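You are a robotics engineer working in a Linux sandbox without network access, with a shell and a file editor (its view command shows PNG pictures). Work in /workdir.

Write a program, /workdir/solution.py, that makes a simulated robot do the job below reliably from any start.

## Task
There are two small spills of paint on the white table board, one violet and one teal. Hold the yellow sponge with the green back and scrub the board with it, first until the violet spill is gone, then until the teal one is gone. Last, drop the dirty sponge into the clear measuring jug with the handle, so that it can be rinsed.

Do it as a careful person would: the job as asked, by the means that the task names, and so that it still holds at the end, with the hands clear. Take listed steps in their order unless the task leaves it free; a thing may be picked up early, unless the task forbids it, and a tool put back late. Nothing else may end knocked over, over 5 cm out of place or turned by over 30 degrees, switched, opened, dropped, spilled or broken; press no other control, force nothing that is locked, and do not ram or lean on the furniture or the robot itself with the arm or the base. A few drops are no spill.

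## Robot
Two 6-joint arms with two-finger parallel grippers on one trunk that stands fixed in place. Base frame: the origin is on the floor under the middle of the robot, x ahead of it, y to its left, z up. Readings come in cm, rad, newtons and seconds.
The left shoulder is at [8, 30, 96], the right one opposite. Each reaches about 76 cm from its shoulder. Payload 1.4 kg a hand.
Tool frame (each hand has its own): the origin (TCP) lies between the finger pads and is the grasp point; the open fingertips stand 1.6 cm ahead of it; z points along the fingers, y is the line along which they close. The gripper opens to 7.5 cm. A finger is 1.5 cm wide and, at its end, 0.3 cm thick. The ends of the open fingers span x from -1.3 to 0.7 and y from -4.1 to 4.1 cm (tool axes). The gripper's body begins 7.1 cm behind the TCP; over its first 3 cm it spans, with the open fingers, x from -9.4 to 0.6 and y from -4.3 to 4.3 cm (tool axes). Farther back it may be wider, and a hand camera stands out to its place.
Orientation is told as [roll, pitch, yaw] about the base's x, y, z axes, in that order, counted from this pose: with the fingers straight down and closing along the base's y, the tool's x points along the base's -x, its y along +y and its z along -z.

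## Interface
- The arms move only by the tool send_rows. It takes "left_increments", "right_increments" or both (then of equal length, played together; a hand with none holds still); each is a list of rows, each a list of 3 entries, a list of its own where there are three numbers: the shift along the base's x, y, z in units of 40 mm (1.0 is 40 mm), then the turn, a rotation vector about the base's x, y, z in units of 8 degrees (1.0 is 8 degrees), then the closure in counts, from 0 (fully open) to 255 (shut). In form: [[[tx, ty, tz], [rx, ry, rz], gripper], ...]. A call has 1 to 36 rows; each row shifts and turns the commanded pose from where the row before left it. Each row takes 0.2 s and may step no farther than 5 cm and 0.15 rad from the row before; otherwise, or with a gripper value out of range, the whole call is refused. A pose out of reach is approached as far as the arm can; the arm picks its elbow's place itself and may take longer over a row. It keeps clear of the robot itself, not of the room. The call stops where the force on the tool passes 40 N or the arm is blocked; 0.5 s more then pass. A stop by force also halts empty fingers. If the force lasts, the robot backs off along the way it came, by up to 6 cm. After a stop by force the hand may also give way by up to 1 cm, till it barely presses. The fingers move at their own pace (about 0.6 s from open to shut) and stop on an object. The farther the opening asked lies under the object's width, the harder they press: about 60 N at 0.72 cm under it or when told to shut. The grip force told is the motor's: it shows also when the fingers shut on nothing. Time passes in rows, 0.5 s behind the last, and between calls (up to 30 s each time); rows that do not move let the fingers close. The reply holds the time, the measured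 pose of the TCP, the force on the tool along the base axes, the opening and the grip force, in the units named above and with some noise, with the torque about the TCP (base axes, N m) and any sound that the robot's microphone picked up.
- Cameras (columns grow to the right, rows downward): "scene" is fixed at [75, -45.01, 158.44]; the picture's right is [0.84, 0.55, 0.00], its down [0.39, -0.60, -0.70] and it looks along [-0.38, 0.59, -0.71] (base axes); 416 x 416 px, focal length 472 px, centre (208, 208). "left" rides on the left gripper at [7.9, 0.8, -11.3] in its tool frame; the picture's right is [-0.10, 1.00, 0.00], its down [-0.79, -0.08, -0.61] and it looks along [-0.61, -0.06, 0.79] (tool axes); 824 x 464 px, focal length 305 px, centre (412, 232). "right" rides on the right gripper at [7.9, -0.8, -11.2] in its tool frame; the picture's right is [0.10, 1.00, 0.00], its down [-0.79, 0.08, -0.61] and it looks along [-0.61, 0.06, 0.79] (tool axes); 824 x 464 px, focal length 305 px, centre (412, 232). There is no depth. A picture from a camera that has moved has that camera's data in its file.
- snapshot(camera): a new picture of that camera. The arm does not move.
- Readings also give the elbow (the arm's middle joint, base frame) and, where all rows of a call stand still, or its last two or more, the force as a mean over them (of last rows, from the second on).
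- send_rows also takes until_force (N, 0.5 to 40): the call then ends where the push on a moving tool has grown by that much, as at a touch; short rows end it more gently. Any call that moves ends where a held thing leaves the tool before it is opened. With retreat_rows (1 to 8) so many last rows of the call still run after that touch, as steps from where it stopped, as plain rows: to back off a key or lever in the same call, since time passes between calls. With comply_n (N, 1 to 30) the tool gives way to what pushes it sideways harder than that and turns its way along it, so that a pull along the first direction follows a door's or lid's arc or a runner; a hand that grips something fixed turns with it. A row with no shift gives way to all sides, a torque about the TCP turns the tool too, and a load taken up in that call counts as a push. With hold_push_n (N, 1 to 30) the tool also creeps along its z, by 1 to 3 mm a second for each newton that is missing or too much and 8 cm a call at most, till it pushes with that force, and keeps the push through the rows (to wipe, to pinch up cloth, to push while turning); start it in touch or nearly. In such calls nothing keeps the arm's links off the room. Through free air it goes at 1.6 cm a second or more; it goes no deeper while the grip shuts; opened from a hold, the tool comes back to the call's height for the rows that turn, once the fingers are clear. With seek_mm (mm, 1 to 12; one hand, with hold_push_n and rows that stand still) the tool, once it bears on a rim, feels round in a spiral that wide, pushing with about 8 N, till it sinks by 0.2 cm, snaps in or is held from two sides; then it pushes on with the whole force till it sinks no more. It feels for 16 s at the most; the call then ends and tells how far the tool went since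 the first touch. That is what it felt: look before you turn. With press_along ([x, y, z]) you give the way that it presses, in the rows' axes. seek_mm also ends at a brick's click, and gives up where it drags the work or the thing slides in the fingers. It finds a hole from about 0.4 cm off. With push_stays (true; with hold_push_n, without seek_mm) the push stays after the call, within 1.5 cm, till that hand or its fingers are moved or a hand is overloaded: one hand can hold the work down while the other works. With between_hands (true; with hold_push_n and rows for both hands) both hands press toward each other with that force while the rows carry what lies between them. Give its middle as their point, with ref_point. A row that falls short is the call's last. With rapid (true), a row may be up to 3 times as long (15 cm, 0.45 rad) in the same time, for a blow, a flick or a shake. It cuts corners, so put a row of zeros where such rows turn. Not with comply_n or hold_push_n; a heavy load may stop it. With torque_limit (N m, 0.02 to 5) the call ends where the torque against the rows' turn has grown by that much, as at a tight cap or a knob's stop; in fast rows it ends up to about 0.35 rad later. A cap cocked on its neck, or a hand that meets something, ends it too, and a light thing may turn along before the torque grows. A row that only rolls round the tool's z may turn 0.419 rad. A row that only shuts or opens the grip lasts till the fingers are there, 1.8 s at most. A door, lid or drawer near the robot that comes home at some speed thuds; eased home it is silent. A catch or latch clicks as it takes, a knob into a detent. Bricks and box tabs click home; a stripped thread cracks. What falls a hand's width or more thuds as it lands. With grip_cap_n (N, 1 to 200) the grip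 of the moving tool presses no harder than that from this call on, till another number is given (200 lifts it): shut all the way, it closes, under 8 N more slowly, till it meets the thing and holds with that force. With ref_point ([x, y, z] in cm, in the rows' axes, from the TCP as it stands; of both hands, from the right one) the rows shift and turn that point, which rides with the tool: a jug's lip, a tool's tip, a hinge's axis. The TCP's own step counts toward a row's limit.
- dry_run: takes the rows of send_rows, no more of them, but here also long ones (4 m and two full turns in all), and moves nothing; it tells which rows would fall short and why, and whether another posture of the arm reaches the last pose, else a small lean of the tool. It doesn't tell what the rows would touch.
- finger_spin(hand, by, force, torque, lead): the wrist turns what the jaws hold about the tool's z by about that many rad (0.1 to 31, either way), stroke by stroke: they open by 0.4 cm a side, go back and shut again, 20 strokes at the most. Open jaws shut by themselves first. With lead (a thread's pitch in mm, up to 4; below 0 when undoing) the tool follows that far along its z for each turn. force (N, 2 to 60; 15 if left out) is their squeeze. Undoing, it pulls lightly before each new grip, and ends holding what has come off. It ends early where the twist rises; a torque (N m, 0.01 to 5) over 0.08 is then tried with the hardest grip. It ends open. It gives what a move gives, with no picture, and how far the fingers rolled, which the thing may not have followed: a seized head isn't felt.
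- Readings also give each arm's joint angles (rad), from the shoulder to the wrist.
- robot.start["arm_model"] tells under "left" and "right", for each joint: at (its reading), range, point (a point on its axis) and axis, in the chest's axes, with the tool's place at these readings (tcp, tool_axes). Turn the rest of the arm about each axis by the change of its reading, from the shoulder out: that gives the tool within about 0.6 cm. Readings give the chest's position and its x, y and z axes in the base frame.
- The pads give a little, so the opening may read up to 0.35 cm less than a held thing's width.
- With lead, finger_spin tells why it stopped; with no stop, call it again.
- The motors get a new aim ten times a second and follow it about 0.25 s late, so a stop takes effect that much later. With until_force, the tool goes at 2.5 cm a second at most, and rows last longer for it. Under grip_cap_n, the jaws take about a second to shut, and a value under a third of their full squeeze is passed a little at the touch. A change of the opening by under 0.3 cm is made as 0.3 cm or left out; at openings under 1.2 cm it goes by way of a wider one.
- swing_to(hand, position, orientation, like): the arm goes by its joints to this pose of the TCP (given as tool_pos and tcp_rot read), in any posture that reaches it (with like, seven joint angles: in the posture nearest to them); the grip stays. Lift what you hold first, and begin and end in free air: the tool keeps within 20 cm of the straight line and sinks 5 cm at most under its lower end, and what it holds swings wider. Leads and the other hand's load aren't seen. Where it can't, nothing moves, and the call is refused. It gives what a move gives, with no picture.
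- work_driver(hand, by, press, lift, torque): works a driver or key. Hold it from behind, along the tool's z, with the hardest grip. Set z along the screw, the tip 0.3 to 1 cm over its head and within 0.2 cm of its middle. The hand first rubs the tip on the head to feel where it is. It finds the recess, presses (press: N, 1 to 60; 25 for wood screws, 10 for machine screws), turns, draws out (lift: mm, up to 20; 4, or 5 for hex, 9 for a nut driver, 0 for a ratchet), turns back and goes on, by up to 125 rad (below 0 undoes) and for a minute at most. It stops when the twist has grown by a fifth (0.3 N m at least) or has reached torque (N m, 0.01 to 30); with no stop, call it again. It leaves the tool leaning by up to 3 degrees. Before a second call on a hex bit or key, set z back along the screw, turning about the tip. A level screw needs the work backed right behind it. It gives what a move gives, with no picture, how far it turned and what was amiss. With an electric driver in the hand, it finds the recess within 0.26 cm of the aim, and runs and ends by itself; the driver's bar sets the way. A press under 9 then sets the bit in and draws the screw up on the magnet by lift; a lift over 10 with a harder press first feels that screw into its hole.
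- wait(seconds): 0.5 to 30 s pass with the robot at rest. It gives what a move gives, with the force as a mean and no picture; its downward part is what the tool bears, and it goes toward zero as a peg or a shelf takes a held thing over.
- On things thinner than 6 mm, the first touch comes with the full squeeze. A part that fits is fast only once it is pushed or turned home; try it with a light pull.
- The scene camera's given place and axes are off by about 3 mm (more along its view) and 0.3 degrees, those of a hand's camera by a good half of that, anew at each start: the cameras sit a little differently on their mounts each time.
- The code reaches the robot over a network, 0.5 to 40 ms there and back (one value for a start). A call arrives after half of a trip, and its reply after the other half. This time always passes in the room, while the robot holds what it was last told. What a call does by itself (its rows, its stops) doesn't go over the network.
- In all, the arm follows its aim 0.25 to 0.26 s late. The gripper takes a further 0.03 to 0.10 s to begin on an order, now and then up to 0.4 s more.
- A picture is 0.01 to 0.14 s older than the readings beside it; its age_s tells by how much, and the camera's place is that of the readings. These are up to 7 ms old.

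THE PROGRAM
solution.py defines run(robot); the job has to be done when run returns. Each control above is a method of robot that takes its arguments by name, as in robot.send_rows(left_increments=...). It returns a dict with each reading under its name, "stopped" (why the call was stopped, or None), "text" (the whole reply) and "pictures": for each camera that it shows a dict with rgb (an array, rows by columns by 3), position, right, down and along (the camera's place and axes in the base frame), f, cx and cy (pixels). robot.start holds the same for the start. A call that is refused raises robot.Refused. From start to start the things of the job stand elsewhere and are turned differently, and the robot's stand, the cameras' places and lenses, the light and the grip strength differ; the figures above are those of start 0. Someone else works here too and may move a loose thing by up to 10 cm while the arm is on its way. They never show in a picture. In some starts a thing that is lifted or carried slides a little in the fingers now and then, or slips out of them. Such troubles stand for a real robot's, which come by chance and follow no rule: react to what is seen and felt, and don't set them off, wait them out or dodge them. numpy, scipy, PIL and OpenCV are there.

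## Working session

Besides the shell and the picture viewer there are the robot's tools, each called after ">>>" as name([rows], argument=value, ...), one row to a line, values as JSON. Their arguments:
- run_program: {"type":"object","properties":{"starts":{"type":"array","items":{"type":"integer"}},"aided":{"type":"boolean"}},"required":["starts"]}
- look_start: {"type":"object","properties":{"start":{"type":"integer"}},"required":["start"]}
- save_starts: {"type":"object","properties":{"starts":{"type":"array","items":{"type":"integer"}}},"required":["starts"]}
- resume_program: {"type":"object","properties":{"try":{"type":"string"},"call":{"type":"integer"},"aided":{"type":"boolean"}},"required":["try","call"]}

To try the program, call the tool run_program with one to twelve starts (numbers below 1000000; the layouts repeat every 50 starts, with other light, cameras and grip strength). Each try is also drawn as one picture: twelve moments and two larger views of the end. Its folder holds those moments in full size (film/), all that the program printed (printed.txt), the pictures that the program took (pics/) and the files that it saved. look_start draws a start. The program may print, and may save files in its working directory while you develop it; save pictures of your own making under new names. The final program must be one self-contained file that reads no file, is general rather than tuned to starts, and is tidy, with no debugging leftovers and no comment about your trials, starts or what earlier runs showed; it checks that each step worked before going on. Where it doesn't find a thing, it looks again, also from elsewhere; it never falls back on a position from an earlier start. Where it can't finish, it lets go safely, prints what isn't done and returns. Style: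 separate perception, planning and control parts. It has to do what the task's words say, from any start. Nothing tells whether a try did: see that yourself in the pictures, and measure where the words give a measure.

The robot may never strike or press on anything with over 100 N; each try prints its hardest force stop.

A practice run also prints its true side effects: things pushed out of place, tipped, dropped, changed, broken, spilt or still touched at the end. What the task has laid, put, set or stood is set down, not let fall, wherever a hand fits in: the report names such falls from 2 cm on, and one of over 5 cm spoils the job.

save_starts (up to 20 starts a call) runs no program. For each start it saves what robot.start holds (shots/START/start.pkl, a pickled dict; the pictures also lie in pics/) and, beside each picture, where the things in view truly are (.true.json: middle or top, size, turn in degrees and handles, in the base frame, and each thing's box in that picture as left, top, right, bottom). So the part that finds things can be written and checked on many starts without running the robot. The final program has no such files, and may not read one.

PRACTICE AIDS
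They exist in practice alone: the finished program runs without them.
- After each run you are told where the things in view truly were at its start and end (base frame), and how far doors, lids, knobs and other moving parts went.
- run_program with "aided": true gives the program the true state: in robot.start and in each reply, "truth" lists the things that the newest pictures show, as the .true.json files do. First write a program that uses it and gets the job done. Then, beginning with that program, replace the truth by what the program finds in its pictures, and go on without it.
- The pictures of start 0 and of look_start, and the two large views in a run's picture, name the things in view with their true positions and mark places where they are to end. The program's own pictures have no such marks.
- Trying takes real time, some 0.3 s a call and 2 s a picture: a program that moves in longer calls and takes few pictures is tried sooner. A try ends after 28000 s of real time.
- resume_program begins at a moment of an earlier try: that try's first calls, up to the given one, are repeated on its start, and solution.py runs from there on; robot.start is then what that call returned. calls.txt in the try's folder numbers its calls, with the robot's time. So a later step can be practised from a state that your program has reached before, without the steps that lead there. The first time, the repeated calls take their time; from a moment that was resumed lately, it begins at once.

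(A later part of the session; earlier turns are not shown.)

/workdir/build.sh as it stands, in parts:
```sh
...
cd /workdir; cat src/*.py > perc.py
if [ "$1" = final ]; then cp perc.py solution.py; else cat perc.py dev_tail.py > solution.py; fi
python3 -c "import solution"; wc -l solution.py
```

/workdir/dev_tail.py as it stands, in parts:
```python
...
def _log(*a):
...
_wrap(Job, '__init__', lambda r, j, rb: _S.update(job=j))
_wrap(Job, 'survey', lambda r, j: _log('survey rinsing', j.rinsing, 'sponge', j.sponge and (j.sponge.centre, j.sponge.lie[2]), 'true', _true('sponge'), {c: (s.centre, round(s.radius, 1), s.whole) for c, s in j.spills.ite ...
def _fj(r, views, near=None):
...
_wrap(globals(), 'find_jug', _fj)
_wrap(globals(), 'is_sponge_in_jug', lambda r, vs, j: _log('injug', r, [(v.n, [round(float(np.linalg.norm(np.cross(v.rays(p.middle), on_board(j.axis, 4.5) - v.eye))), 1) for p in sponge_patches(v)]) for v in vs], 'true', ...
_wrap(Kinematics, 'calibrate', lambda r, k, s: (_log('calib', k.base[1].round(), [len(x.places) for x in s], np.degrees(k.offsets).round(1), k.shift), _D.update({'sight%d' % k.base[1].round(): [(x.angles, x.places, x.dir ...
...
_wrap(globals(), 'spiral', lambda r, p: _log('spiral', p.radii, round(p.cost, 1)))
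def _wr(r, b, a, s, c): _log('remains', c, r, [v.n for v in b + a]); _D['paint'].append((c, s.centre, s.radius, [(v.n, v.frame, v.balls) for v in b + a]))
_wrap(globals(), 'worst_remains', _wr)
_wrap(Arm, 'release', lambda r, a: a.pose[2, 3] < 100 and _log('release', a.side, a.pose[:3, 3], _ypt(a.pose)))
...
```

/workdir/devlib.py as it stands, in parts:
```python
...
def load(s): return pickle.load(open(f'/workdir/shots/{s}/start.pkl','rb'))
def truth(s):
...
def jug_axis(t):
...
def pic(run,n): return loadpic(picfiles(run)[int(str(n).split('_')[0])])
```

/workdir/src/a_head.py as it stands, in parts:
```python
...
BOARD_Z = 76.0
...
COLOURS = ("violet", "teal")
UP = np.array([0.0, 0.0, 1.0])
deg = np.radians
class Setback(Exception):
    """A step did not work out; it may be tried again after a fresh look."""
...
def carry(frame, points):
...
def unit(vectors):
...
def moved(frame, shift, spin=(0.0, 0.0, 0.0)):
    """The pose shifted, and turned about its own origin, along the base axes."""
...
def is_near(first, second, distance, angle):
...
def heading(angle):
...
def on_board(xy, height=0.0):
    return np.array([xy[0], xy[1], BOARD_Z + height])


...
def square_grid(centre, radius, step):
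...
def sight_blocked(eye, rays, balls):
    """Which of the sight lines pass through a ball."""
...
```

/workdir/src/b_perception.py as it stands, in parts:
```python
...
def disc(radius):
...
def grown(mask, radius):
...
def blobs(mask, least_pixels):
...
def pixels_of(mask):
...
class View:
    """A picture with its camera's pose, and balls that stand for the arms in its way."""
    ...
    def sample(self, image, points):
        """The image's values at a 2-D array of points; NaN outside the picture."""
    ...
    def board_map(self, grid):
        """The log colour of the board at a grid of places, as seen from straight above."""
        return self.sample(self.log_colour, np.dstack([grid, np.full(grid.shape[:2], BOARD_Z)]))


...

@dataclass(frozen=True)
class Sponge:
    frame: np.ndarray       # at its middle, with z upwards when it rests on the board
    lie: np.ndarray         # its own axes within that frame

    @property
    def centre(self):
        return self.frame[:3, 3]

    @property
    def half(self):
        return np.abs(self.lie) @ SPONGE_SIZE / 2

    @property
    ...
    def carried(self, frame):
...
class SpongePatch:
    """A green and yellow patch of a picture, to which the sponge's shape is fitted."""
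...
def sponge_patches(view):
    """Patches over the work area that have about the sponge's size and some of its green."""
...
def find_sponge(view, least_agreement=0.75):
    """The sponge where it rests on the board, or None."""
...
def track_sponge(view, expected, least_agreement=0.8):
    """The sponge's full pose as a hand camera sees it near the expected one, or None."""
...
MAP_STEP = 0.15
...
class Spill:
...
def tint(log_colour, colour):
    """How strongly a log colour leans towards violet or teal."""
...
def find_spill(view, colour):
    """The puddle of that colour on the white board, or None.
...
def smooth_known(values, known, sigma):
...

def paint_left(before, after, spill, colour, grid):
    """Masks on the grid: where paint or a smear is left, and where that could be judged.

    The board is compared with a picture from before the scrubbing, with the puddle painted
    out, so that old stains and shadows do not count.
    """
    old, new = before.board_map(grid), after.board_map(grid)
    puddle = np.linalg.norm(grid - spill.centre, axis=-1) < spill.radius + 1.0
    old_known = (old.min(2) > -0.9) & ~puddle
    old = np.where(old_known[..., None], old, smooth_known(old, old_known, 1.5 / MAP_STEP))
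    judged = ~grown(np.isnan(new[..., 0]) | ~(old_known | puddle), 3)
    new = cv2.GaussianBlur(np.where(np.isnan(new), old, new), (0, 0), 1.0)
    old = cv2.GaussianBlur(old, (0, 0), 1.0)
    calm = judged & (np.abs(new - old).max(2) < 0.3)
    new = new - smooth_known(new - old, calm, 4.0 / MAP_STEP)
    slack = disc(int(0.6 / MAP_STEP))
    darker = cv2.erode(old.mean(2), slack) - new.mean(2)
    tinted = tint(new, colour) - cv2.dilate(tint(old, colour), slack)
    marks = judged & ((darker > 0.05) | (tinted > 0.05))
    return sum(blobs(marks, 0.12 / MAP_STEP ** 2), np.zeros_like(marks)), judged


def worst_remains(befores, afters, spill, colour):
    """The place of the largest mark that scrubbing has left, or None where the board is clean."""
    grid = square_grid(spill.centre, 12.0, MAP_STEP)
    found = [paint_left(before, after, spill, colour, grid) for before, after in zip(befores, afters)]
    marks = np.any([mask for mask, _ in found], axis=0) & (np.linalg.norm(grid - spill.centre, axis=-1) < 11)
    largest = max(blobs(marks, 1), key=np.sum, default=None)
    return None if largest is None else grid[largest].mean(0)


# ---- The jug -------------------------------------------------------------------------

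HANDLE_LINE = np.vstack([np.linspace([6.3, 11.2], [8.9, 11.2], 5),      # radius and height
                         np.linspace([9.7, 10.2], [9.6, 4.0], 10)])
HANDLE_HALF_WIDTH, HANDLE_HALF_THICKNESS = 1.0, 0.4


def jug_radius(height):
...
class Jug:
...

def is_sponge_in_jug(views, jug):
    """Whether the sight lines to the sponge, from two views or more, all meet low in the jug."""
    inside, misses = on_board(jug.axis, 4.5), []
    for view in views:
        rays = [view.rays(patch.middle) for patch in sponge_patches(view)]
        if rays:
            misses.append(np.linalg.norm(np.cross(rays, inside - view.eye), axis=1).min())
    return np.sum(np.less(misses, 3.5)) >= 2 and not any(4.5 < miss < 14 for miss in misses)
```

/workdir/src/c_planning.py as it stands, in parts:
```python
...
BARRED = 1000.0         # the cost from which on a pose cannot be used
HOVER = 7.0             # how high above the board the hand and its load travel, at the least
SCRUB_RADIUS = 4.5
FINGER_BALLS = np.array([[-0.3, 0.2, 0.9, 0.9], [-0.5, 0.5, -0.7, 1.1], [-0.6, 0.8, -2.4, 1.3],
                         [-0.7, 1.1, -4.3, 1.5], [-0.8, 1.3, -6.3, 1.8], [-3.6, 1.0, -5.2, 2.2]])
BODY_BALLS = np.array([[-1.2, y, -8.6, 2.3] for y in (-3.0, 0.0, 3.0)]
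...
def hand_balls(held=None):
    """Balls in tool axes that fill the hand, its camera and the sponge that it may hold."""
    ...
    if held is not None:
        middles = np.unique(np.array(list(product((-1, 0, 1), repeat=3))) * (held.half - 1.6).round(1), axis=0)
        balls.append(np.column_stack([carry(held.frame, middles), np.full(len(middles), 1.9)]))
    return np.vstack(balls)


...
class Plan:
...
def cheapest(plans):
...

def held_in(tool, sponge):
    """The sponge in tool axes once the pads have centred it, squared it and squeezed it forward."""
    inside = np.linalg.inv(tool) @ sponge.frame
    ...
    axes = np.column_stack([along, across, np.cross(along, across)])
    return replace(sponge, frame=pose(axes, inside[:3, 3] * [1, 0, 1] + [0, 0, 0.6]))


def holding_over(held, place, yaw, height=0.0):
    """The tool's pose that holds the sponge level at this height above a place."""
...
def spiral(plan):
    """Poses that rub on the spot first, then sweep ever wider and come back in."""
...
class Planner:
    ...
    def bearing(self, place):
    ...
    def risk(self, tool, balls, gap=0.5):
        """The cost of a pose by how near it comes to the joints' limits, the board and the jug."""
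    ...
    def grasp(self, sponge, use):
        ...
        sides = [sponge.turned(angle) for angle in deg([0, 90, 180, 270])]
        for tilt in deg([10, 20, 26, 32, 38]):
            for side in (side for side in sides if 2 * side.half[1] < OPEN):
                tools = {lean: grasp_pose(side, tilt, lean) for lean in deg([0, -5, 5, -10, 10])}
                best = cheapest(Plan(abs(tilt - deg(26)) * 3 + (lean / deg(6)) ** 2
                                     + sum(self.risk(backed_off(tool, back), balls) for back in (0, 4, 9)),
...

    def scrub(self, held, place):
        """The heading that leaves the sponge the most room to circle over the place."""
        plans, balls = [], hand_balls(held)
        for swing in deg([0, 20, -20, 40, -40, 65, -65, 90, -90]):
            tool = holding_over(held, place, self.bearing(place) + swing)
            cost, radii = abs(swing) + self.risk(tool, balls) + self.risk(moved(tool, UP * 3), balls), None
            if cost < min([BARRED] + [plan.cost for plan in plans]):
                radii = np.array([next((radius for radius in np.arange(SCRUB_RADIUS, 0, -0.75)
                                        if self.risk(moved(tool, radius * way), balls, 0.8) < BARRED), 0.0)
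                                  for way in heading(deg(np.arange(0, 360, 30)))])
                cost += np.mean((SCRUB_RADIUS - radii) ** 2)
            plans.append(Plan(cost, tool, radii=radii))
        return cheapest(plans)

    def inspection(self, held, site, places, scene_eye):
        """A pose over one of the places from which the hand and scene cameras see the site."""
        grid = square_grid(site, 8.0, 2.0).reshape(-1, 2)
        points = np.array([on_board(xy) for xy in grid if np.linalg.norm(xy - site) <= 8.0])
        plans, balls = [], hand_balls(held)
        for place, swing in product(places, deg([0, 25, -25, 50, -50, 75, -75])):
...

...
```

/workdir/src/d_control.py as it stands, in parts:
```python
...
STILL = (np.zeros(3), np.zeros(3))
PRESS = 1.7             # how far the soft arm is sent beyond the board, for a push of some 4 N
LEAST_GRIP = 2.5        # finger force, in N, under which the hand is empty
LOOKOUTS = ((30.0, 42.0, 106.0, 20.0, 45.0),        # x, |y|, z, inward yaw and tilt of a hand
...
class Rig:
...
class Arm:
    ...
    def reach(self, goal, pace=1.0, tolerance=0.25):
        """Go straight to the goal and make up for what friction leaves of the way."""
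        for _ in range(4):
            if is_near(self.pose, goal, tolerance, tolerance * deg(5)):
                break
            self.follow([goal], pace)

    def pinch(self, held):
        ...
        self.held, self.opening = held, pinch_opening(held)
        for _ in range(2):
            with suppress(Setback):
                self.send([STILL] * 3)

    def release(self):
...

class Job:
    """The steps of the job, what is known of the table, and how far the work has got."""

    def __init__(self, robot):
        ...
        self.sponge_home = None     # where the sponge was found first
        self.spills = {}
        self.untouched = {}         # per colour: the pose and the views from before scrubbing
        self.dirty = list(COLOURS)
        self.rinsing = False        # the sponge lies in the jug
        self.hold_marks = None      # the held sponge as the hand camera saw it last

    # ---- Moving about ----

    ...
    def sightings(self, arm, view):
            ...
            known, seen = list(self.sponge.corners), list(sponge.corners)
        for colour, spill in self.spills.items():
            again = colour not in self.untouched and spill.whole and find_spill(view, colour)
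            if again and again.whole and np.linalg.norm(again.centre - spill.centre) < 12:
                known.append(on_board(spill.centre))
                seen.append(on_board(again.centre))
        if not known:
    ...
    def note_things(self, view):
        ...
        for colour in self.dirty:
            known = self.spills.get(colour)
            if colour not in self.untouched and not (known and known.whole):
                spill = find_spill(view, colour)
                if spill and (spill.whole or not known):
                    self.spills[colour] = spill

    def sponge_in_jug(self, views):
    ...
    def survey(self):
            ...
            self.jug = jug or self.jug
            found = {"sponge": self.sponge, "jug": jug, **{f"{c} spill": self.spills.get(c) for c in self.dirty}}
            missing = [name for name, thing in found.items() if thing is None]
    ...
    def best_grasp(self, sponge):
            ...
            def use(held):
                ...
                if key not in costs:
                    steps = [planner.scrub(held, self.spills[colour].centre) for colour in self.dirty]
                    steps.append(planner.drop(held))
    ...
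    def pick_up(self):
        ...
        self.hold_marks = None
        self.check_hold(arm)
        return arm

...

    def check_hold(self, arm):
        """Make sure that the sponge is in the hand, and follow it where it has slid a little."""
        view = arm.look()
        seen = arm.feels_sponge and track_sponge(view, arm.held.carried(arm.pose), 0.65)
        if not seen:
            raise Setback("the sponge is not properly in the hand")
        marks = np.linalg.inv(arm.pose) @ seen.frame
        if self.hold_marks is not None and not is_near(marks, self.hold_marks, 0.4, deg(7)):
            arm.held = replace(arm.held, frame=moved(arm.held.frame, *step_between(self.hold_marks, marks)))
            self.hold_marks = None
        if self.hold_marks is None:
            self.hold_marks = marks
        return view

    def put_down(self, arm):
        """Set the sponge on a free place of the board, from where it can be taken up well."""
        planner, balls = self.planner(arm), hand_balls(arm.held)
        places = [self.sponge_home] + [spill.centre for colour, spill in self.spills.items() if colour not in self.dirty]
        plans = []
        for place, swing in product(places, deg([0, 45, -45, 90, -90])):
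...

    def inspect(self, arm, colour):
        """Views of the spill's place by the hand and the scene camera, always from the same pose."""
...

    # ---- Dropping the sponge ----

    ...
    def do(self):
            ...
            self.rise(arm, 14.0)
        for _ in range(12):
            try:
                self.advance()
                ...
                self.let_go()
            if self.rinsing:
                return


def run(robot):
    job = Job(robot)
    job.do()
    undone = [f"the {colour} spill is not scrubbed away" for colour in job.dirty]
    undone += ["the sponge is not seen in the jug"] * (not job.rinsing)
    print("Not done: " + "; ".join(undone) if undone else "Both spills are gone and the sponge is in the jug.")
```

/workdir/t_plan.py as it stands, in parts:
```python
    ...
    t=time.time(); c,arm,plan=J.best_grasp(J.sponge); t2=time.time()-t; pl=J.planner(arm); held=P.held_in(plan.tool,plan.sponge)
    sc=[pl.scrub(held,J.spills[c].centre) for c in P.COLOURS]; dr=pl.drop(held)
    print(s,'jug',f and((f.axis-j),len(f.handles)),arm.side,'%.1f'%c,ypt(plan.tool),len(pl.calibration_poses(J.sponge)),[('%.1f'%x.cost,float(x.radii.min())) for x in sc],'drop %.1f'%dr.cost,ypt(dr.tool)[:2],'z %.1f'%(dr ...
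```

View /workdir/tmp/m2.png

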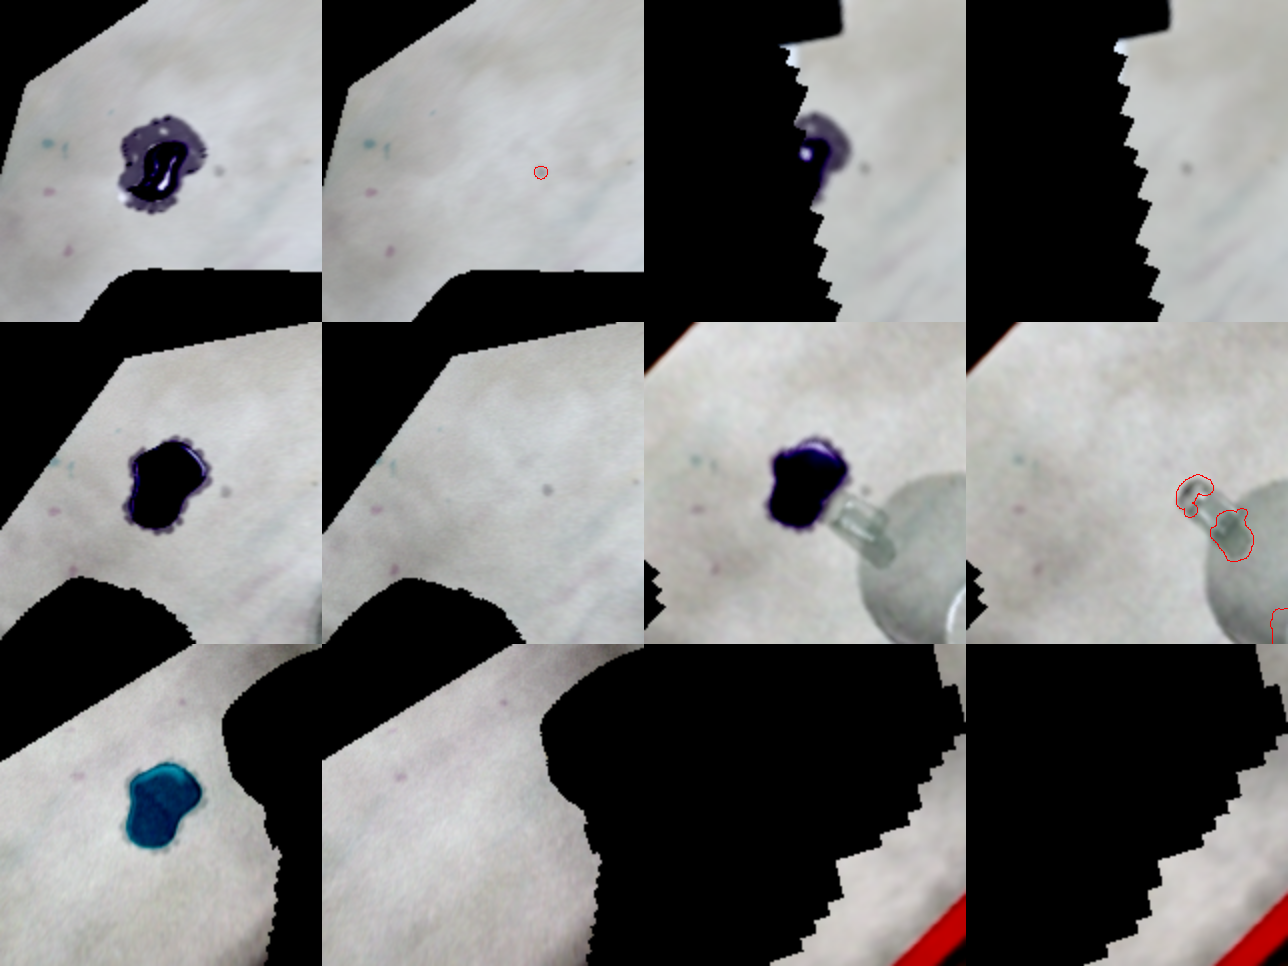

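View /workdir/tmp/m.png

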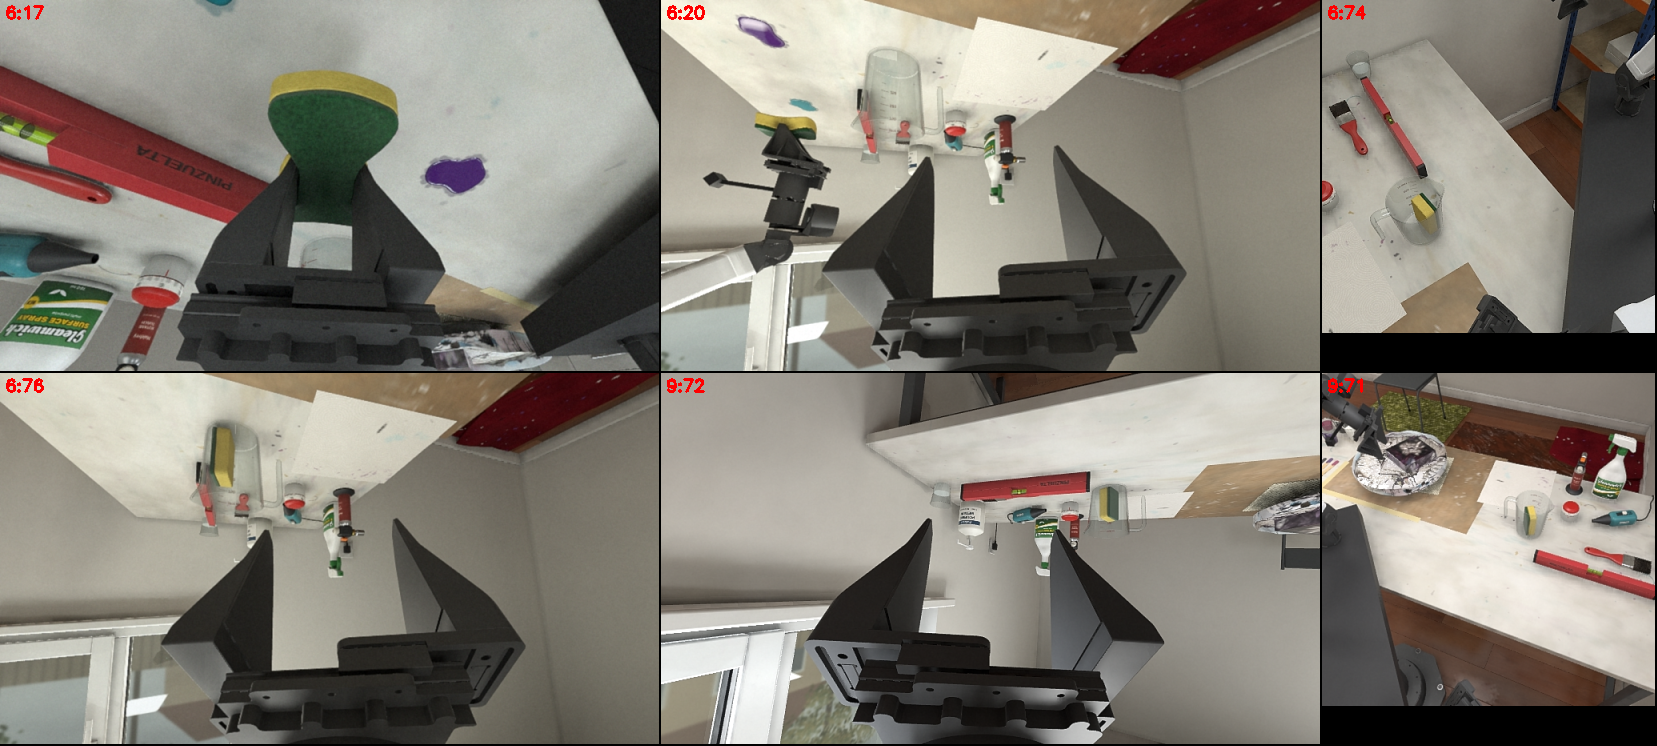

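```bash
cd /workdir && cat > ed.py <<'E'
def sub(path,pairs):
    s=open(path).read()
    for a,b in pairs:
        assert s.count(a)==1,(path,a,s.count(a)); s=s.replace(a,b)
    open(path,'w').write(s)
def between(path,a,b,new):
    s=open(path).read(); i=s.index(a); j=s.index(b,i) if b else len(s); open(path,'w').write(s[:i]+new+s[j:])
A='src/a_head.py'; B='src/b_perception.py'; C='src/c_planning.py'; D='src/d_control.py'; T='dev_tail.py'
E
python3 - <<'E'
from ed import *
# ---- perception
between(B,'def paint_left','# ---- The jug ---','''def paint_left(before, after, spill, colour, grid):
    """Masks on the grid: where paint or a smear is left, and where that could be judged.

    The board is compared with a picture from before the scrubbing, with the puddle painted
    out, so that old stains and shadows do not count.
    """
    old, new = before.board_map(grid), after.board_map(grid)
    around = np.linalg.norm(grid - spill.centre, axis=-1) < spill.radius + 1.2
    bare = smooth_known(old, (old.min(2) > -0.9) & ~around, 1.5 / MAP_STEP)
    odd = around & ~(np.abs(old - bare).max(2) < 0.05)
    puddle = grown(sum(blobs(odd, 1.5 / MAP_STEP ** 2), np.zeros_like(odd)), 2)
    known = (old.min(2) > -0.9) & ~puddle
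    judged = ~grown(np.isnan(new[..., 0]) | ~(known | puddle), 3)
    old = np.where(known[..., None], old, bare)
    new = cv2.GaussianBlur(np.where(np.isnan(new), old, new), (0, 0), 1.0)
    old = cv2.GaussianBlur(old, (0, 0), 1.0)
    new -= smooth_known(new - old, judged & (np.abs(new - old).max(2) < 0.3), 4.0 / MAP_STEP)
    slack = disc(int(0.6 / MAP_STEP))
    darker = cv2.erode(old.mean(2), slack) - new.mean(2)
    tinted = tint(new, colour) - cv2.dilate(tint(old, colour), slack)
    return judged & ((darker > 0.05) | (tinted > 0.05)), judged


def find_remains(befores, afters, spill, colour, jug):
    """What scrubbing has left, largest first, and which share of the spill's place was in sight."""
    grid = square_grid(spill.centre, 12.0, MAP_STEP)
    distance = np.linalg.norm(grid - spill.centre, axis=-1)
    marks = seen = np.zeros(distance.shape, bool)
    for before, after in zip(befores, afters):
        clear = ~after.covered(on_board(grid), jug.surface, 1.5) & (distance < 10.5)
        mask, judged = paint_left(before, after, spill, colour, grid)
        marks, seen = marks | (mask & clear), seen | (judged & clear)
    found = [Spill(grid[blob].mean(0), MAP_STEP * np.sqrt(blob.sum() / np.pi), True)
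             for blob in blobs(marks, 0.12 / MAP_STEP ** 2)]
    return sorted(found, key=lambda mark: -mark.radius), seen[distance < spill.radius + 1].mean()


''')
sub(B,[('''        return self.sample(self.log_colour, np.dstack([grid, np.full(grid.shape[:2], BOARD_Z)]))
''','''        return self.sample(self.log_colour, on_board(grid))

    def covered(self, places, surface, radius):
        """Which places are seen through, or just past, a thing with these points on it."""
        balls = np.column_stack([surface, np.full(len(surface), radius)])
        return sight_blocked(self.eye, unit(places - self.eye), balls)
''')])
between(B,'def is_sponge_in_jug',None,'''def is_sponge_in_jug(views, jug):
    """Whether two views or more see the sponge's colours low in the jug, and none sees it outside."""
    inside, sightings = on_board(jug.axis, 4.5), 0
    for view in views:
        rays = [view.rays(pixels_of(mask).mean(0)) for mask in blobs(view.sponge_coloured, 25)]
        sightings += any(np.linalg.norm(np.cross(ray, inside - view.eye)) < 3.5 for ray in rays)
    resting = find_sponge(views[0], 0.8)
    return sightings >= 2 and not (resting and np.linalg.norm(resting.centre[:2] - jug.axis) > 7.5)


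''')
sub(A,[('''    return np.array([xy[0], xy[1], BOARD_Z + height])''','''    return np.insert(np.asarray(xy, float), 2, BOARD_Z + height, axis=-1)''')])
# ---- planning
sub(C,[('''[-0.8, 1.3, -6.3, 1.8], [-3.6, 1.0, -5.2, 2.2]])''','''[-0.8, 1.3, -6.3, 1.8], [-2.6, 0.7, -2.4, 1.4],
                         [-4.2, 1.0, -4.9, 2.0], [-6.6, 1.0, -5.8, 1.7], [-8.5, 0.9, -6.9, 1.6]])'''),
('''        middles = np.unique(np.array(list(product((-1, 0, 1), repeat=3))) * (held.half - 1.6).round(1), axis=0)
        balls.append(np.column_stack([carry(held.frame, middles), np.full(len(middles), 1.9)]))
''','''        middles = list(product(*(np.linspace(1 - half, half - 1, int(half) + 1) for half in held.half)))
        balls.append(np.column_stack([carry(held.frame, middles), np.full(len(middles), 1.45)]))
'''),
('''def held_in(tool, sponge):
    """The sponge in tool axes once the pads have centred it, squared it and squeezed it forward."""''','''def held_in(tool, sponge, forward=SQUEEZED_OUT):
    """The sponge in tool axes once the pads have centred it, squared it and pushed it forward."""'''),
('[0, 0, 0.6]))','[0, 0, forward]))'),
('SCRUB_RADIUS = 4.5\n','SCRUB_RADIUS = 4.5\nSQUEEZED_OUT = 0.6      # how far the pinch pushes the sponge along the fingers\n'),
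('for tilt in deg([10, 20, 26, 32, 38]):','for tilt in deg([18, 24, 30, 36]):'),
('abs(tilt - deg(26)) * 3','abs(tilt - deg(23)) * 4'),
('''        points = np.array([on_board(xy) for xy in grid if np.linalg.norm(xy - site) <= 8.0])
''','''        points = on_board(grid[np.linalg.norm(grid - site, axis=1) <= 8.0])
''')])
between(C,'    def scrub(self, held, place):','    def inspection','''    def scrub(self, held, place):
        """The pose on or just beside the place that leaves the sponge the most room to circle."""
        surface, balls, best = self.jug.surface[:, :2], hand_balls(held), Plan(BARRED, None)
        ways_out = (unit(place - surface[np.linalg.norm(surface - place, axis=1).argmin()]),
                    -heading(self.bearing(place))[:2])
        shifts = [np.zeros(2)] + [distance * way for distance in (1.2, 2.4, 4.0) for way in ways_out]
        for shift, swing in product(shifts, deg([0, 20, -20, 40, -40, 65, -65, 90, -90])):
            cost = shift @ shift + abs(swing)
            tool = holding_over(held, place + shift, self.bearing(place) + swing)
            if cost < best.cost:
                cost += self.risk(tool, balls, 1.2) + self.risk(moved(tool, UP * 4), balls, 1.2)
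            if cost < best.cost:
                radii = np.array([next((radius for radius in np.arange(SCRUB_RADIUS, 0, -0.75)
                                        if self.risk(moved(tool, radius * way), balls, 1.8) < BARRED), 0.0)
                                  for way in heading(deg(np.arange(0, 360, 30)))])
                best = cheapest([best, Plan(cost + np.mean((SCRUB_RADIUS - radii) ** 2), tool, radii=radii)])
        return best

''')
# ---- control
sub(D,[('PRESS = 1.7             # how far the soft arm is sent beyond the board, for a push of some 4 N','PRESS = 1.5             # how far the soft arm is sent beyond the board, for a push of some 5 N'),
('''        for _ in range(2):
            with suppress(Setback):
                self.send([STILL] * 3)
''','''        for _ in range(4):
            with suppress(Setback):
                self.send([STILL] * 4)
                return
'''),
('''class Job:
''','''@dataclass
class Chore:
    """The work on one spill."""
    spill: Spill
    lookout: tuple = (None, None)   # the arm and the pose from which the place is inspected
    before: list = None             # the views from there before any scrubbing
    rubbed: tuple = ()              # the places that were scrubbed so far
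    remains: list = None            # what was left at the last inspection
    clean: bool = False


class Job:
'''),
('''        self.spills = {}
        self.untouched = {}         # per colour: the pose and the views from before scrubbing
        self.dirty = list(COLOURS)
''','''        self.chores = {}            # by colour
        self.dirty = list(COLOURS)  # the colours whose turn is not over
'''),
('''        self.hold_marks = None      # the held sponge as the hand camera saw it last
''',''),
('''        for colour, spill in self.spills.items():
            again = colour not in self.untouched and spill.whole and find_spill(view, colour)
            if again and again.whole and np.linalg.norm(again.centre - spill.centre) < 12:
                known.append(on_board(spill.centre))
''','''        for colour, chore in self.chores.items():
            again = chore.before is None and chore.spill.whole and find_spill(view, colour)
            if again and again.whole and np.linalg.norm(again.centre - chore.spill.centre) < 12:
                known.append(on_board(chore.spill.centre))
'''),
('''            known = self.spills.get(colour)
            if colour not in self.untouched and not (known and known.whole):
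                spill = find_spill(view, colour)
                if spill and (spill.whole or not known):
                    self.spills[colour] = spill
''','''            chore = self.chores.get(colour)
            if chore is None or not (chore.spill.whole or chore.before):
                spill = find_spill(view, colour)
                if spill and (spill.whole or chore is None):
                    self.chores[colour] = Chore(spill)
'''),
('self.spills.get(c) for c in self.dirty','self.chores.get(c) for c in self.dirty'),
('planner.scrub(held, self.spills[colour].centre)','planner.scrub(held, self.chores[colour].spill.centre)'),
('''        self.hold_marks = None
        self.check_hold(arm)
''','''        self.check_hold(arm)
'''),
('''        places = [self.sponge_home] + [spill.centre for colour, spill in self.spills.items() if colour not in self.dirty]
''','''        places = [self.sponge_home] + [chore.spill.centre for chore in self.chores.values() if chore.clean]
''')])
between(D,'    def check_hold','    def put_down','''    def check_hold(self, arm):
        """Make sure that the sponge is well in the hand, and follow it where it has slid a little."""
        view = arm.look()
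        seen = arm.feels_sponge and track_sponge(view, arm.held.carried(arm.pose), 0.65)
        if not seen:
            raise Setback("the sponge is not properly in the hand")
        held = held_in(arm.pose, seen, forward=-0.55)       # its pinched waist makes it look farther
        if not is_near(held.frame, arm.held.frame, 0.7, deg(10)):
            arm.held = held
        if held.centre[2] - held.half[2] > 0.8 or abs(held.centre[0]) > 2.5:
            raise Setback("the sponge has slid too far in the fingers")
        return view

''')
between(D,'    def inspect(','    # ---- Dropping','''    def inspect(self, arm, chore):
        """Views of the spill's place by the hand and the scene camera, always from the same pose."""
        site = chore.spill.centre
        if chore.lookout[0] is not arm:
            ends = [self.sponge_home, self.jug.axis] + [each.spill.centre for each in self.chores.values()]
            places = [site + distance * unit(end - site) for end in ends for distance in (12, 16, 20)
                      if distance < np.linalg.norm(end - site) + 3]
            plan = self.planner(arm).inspection(arm.held, site, places or ends, self.rig.scene_pose[:3, 3])
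            chore.lookout = (arm, plan.tool)
        self.travel(arm, chore.lookout[1])
        arm.reach(chore.lookout[1], tolerance=0.5)
        views = [self.check_hold(arm), self.rig.look()]
        self.follow_jug(arm, views[1])
        return views

    def plan_rub(self, arm, place):
        plan = self.planner(arm).scrub(arm.held, place)
        if plan.cost >= BARRED:
            raise Setback("this hold does not reach the paint")
        return plan

    def rub(self, arm, place):
        self.travel(arm, moved(self.plan_rub(arm, place).tool, UP * HOVER))
        self.check_hold(arm)
        plan = self.plan_rub(arm, place)
        arm.touch_down(plan.tool, PRESS)
        arm.trace(spiral(plan), 2.5)
        self.rise(arm, HOVER + PRESS)

    def scrub(self, arm, colour):
        """Scrub the spill, then whatever is left of it, until the board is clean there."""
        chore = self.chores[colour]
        chore.before = chore.before or self.inspect(arm, chore)
        while not chore.clean and len(chore.rubbed) < MOST_RUBS:
            place = (chore.remains or [chore.spill])[0].centre
            if chore.remains and self.planner(arm).scrub(arm.held, place).cost >= BARRED:
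                place = chore.spill.centre
            self.rub(arm, place)
            chore.rubbed += (place,)
            marks, in_sight = find_remains(chore.before, self.inspect(arm, chore), chore.spill, colour, self.jug)
            # A speck that stays as it is under the sponge is an old stain of the board.
            chore.remains = [mark for mark in marks if mark.radius > 0.6 or all(
                np.linalg.norm(mark.centre - earlier) > 1.0 for earlier in chore.rubbed[1:])]
            chore.clean = not chore.remains and in_sight > 0.8
        self.dirty.remove(colour)

''')
sub(D,[('LEAST_GRIP = ','MOST_RUBS, MOST_ROUNDS = 5, 12\nLEAST_GRIP = '),
('''        for _ in range(12):
''','''        for _ in range(MOST_ROUNDS):
'''),
('''            if self.rinsing:
                return

''','''            if self.rinsing:
                return
        with suppress(Setback, self.rig.robot.Refused):
            self.park()

'''),
('''    undone = [f"the {colour} spill is not scrubbed away" for colour in job.dirty]
''','''    undone = [f"the {colour} spill is not seen to be gone" for colour in COLOURS
              if colour not in job.chores or not job.chores[colour].clean]
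''')])
sub(T,[("{c: (s.centre, round(s.radius, 1), s.whole) for c, s in j.spills.items()}","{c: (s.spill.centre, s.spill.whole) for c, s in j.chores.items()}"),
("def _wr(r, b, a, s, c): _log('remains', c, r, [v.n for v in b + a]); _D['paint'].append((c, s.centre, s.radius, [(v.n, v.frame, v.balls) for v in b + a]))\n_wrap(globals(), 'worst_remains', _wr)",
 "def _wr(r, b, a, s, c, j): _log('remains', c, [(m.centre, round(m.radius, 2)) for m in r[0]][:5], 'insight %.2f' % r[1], [v.n for v in b + a]); _D['paint'].append((c, s.centre, s.radius, [(v.n, v.frame, v.balls) for v in b + a], (j.axis, j.handles)))\n_wrap(globals(), 'find_remains', _wr)"),
("for p in sponge_patches(v)]) for v in vs]","for p in [SpongePatch(v, m) for m in blobs(v.sponge_coloured, 25)] if np.linalg.norm(np.cross(v.rays(p.middle), on_board(j.axis, 4.5) - v.eye)) < 9]) for v in vs]")])
E
./build.sh; sed -i 's/J.spills.setdefault(.teal.,P.Spill(np.array(\[60,-18.\]),3.7,True))/J.chores.setdefault("teal",P.Chore(P.Spill(np.array([60,-18.]),3.7,True)))/; s/J.spills\[c\].centre/J.chores[c].spill.centre/; s/.jug.,f and((f.axis-j),len(f.handles)),//' t_plan.py; python3 -W ignore t_plan.py
cat > t_rem.py <<'E'
import sys, perc as P
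from devlib import *
np.set_printoptions(precision=1,suppress=True)
for run in sys.argv[1:]:
    D=pickle.load(open(f'runs/{run}/dev.pkl','rb')); j,a=jug_axis(truth(int(run.split('start')[1])%50)['measuring jug']) if 'jug' not in D and len(D['paint'][0])<5 else (None,None)
    for e in D['paint'][:5]:
        c,ce,r,vs=e[:4]; jug=P.Jug(*e[4]) if len(e)>4 else P.Jug(j+[-.3,1.]*np.array(run.endswith('t4')),a+np.radians([-8,0,8]))
        V=[P.View(pic(run,n),f,b) for n,f,b in vs]; m,s=P.find_remains(V[:2],V[2:],P.Spill(ce,r,True),c,jug)
        print(run,c,[(x.centre,round(x.radius,2)) for x in m],round(s,2))
E
python3 t_rem.py 006_start9 006_start4 006_start6
```

```text
1381 solution.py
0 right 3.1 [-26.  24.  -0.] 7 [('0.4', 3.0), ('0.5', 3.0)] drop 0.2 [ 0. 90.] z 3.1 t 0.4 0.4
1 right 2.1 [38. 24.  0.] 6 [('0.0', 4.5), ('0.0', 4.5)] drop 0.1 [ 0. 90.] z 3.1 t 0.4 0.2
2 right 2.4 [55. 24. -0.] 7 [('0.2', 3.0), ('0.0', 4.5)] drop 0.1 [ 0. 90.] z 3.1 t 0.4 0.4
3 right 2.0 [-53.  18.   0.] 7 [('0.4', 3.0), ('0.0', 4.5)] drop -0.7 [ 0. 90.] z 3.1 t 0.4 0.4
4 right 4.8 [83. 30. -0.] 6 [('1.1', 2.25), ('0.0', 4.5)] drop 1.3 [ 0. 90.] z 3.1 t 0.4 0.3
5 right 3.0 [-37.  24.   0.] 6 [('0.8', 2.25), ('0.0', 4.5)] drop 0.1 [ 0. 90.] z 3.1 t 0.4 0.3
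6 right 1.7 [74. 18.  0.] 6 [('0.0', 4.5), ('0.0', 4.5)] drop -0.7 [ 0. 90.] z 3.1 t 0.4 0.2
7 right 7.0 [-54.  36.   0.] 7 [('2.3', 2.25), ('0.0', 4.5)] drop 1.8 [ 0. 90.] z 3.1 t 0.4 0.7
8 right 3.4 [23. 30.  0.] 7 [('0.0', 4.5), ('0.0', 4.5)] drop 0.9 [ 0. 90.] z 3.1 t 0.4 0.2
9 right 57.9 [-38.  24.  -0.] 7 [('0.0', 4.5), ('0.2', 3.0)] drop 4186.0 [ 0. 90.] z 3.1 t 0.4 0.4
10 right 2.5 [30. 24. -0.] 7 [('0.0', 4.5), ('0.2', 3.0)] drop 0.2 [ 0. 90.] z 3.1 t 0.4 0.4
11 right 5.2 [-20.  36.   0.] 6 [('0.4', 3.0), ('0.1', 3.75)] drop 1.8 [ 0. 90.] z 3.1 t 0.4 0.5
12 right 3.5 [42. 30. -0.] 7 [('0.1', 3.75), ('0.0', 4.5)] drop 0.9 [ 0. 90.] z 3.1 t 0.4 0.4
13 right 2.7 [113.  18.   0.] 7 [('0.4', 3.0), ('0.0', 4.5)] drop -0.1 [ 0. 90.] z 3.1 t 0.4 0.4
14 right 1.7 [79. 18. -0.] 6 [('0.0', 4.5), ('0.0', 4.5)] drop -0.7 [ 0. 90.] z 3.1 t 0.4 0.4
15 right 1.6 [19. 18. -0.] 7 [('0.0', 4.5), ('0.0', 4.5)] drop -0.7 [ 0. 90.] z 3.1 t 0.4 0.4
16 right 4.4 [118.  24.  -5.] 4 [('1.1', 2.25), ('0.0', 4.5)] drop 0.1 [ 0. 90.] z 3.1 t 0.4 0.4
17 right 3.4 [93. 30. -0.] 7 [('0.0', 4.5), ('0.0', 3.75)] drop 0.9 [ 0. 90.] z 3.1 t 0.4 0.3
18 right 2.5 [31. 24. -0.] 4 [('0.0', 3.75), ('0.2', 3.0)] drop 0.1 [ 0. 90.] z 3.1 t 0.4 0.3
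19 right 2.1 [-51.  24.  -0.] 7 [('0.0', 4.5), ('0.0', 4.5)] drop 0.1 [ 0. 90.] z 3.1 t 0.4 0.3
006_start9 violet [] 1.0
006_start9 violet [] 1.0
006_start9 violet [] 1.0
006_start9 violet [] 1.0
006_start9 teal [] 1.0
006_start4 violet [] 1.0
006_start4 violet [] 1.0
006_start4 violet [] 1.0
006_start4 violet [] 1.0
006_start4 violet [] 1.0
006_start6 violet [] 1.0
006_start6 teal [] 1.0
```

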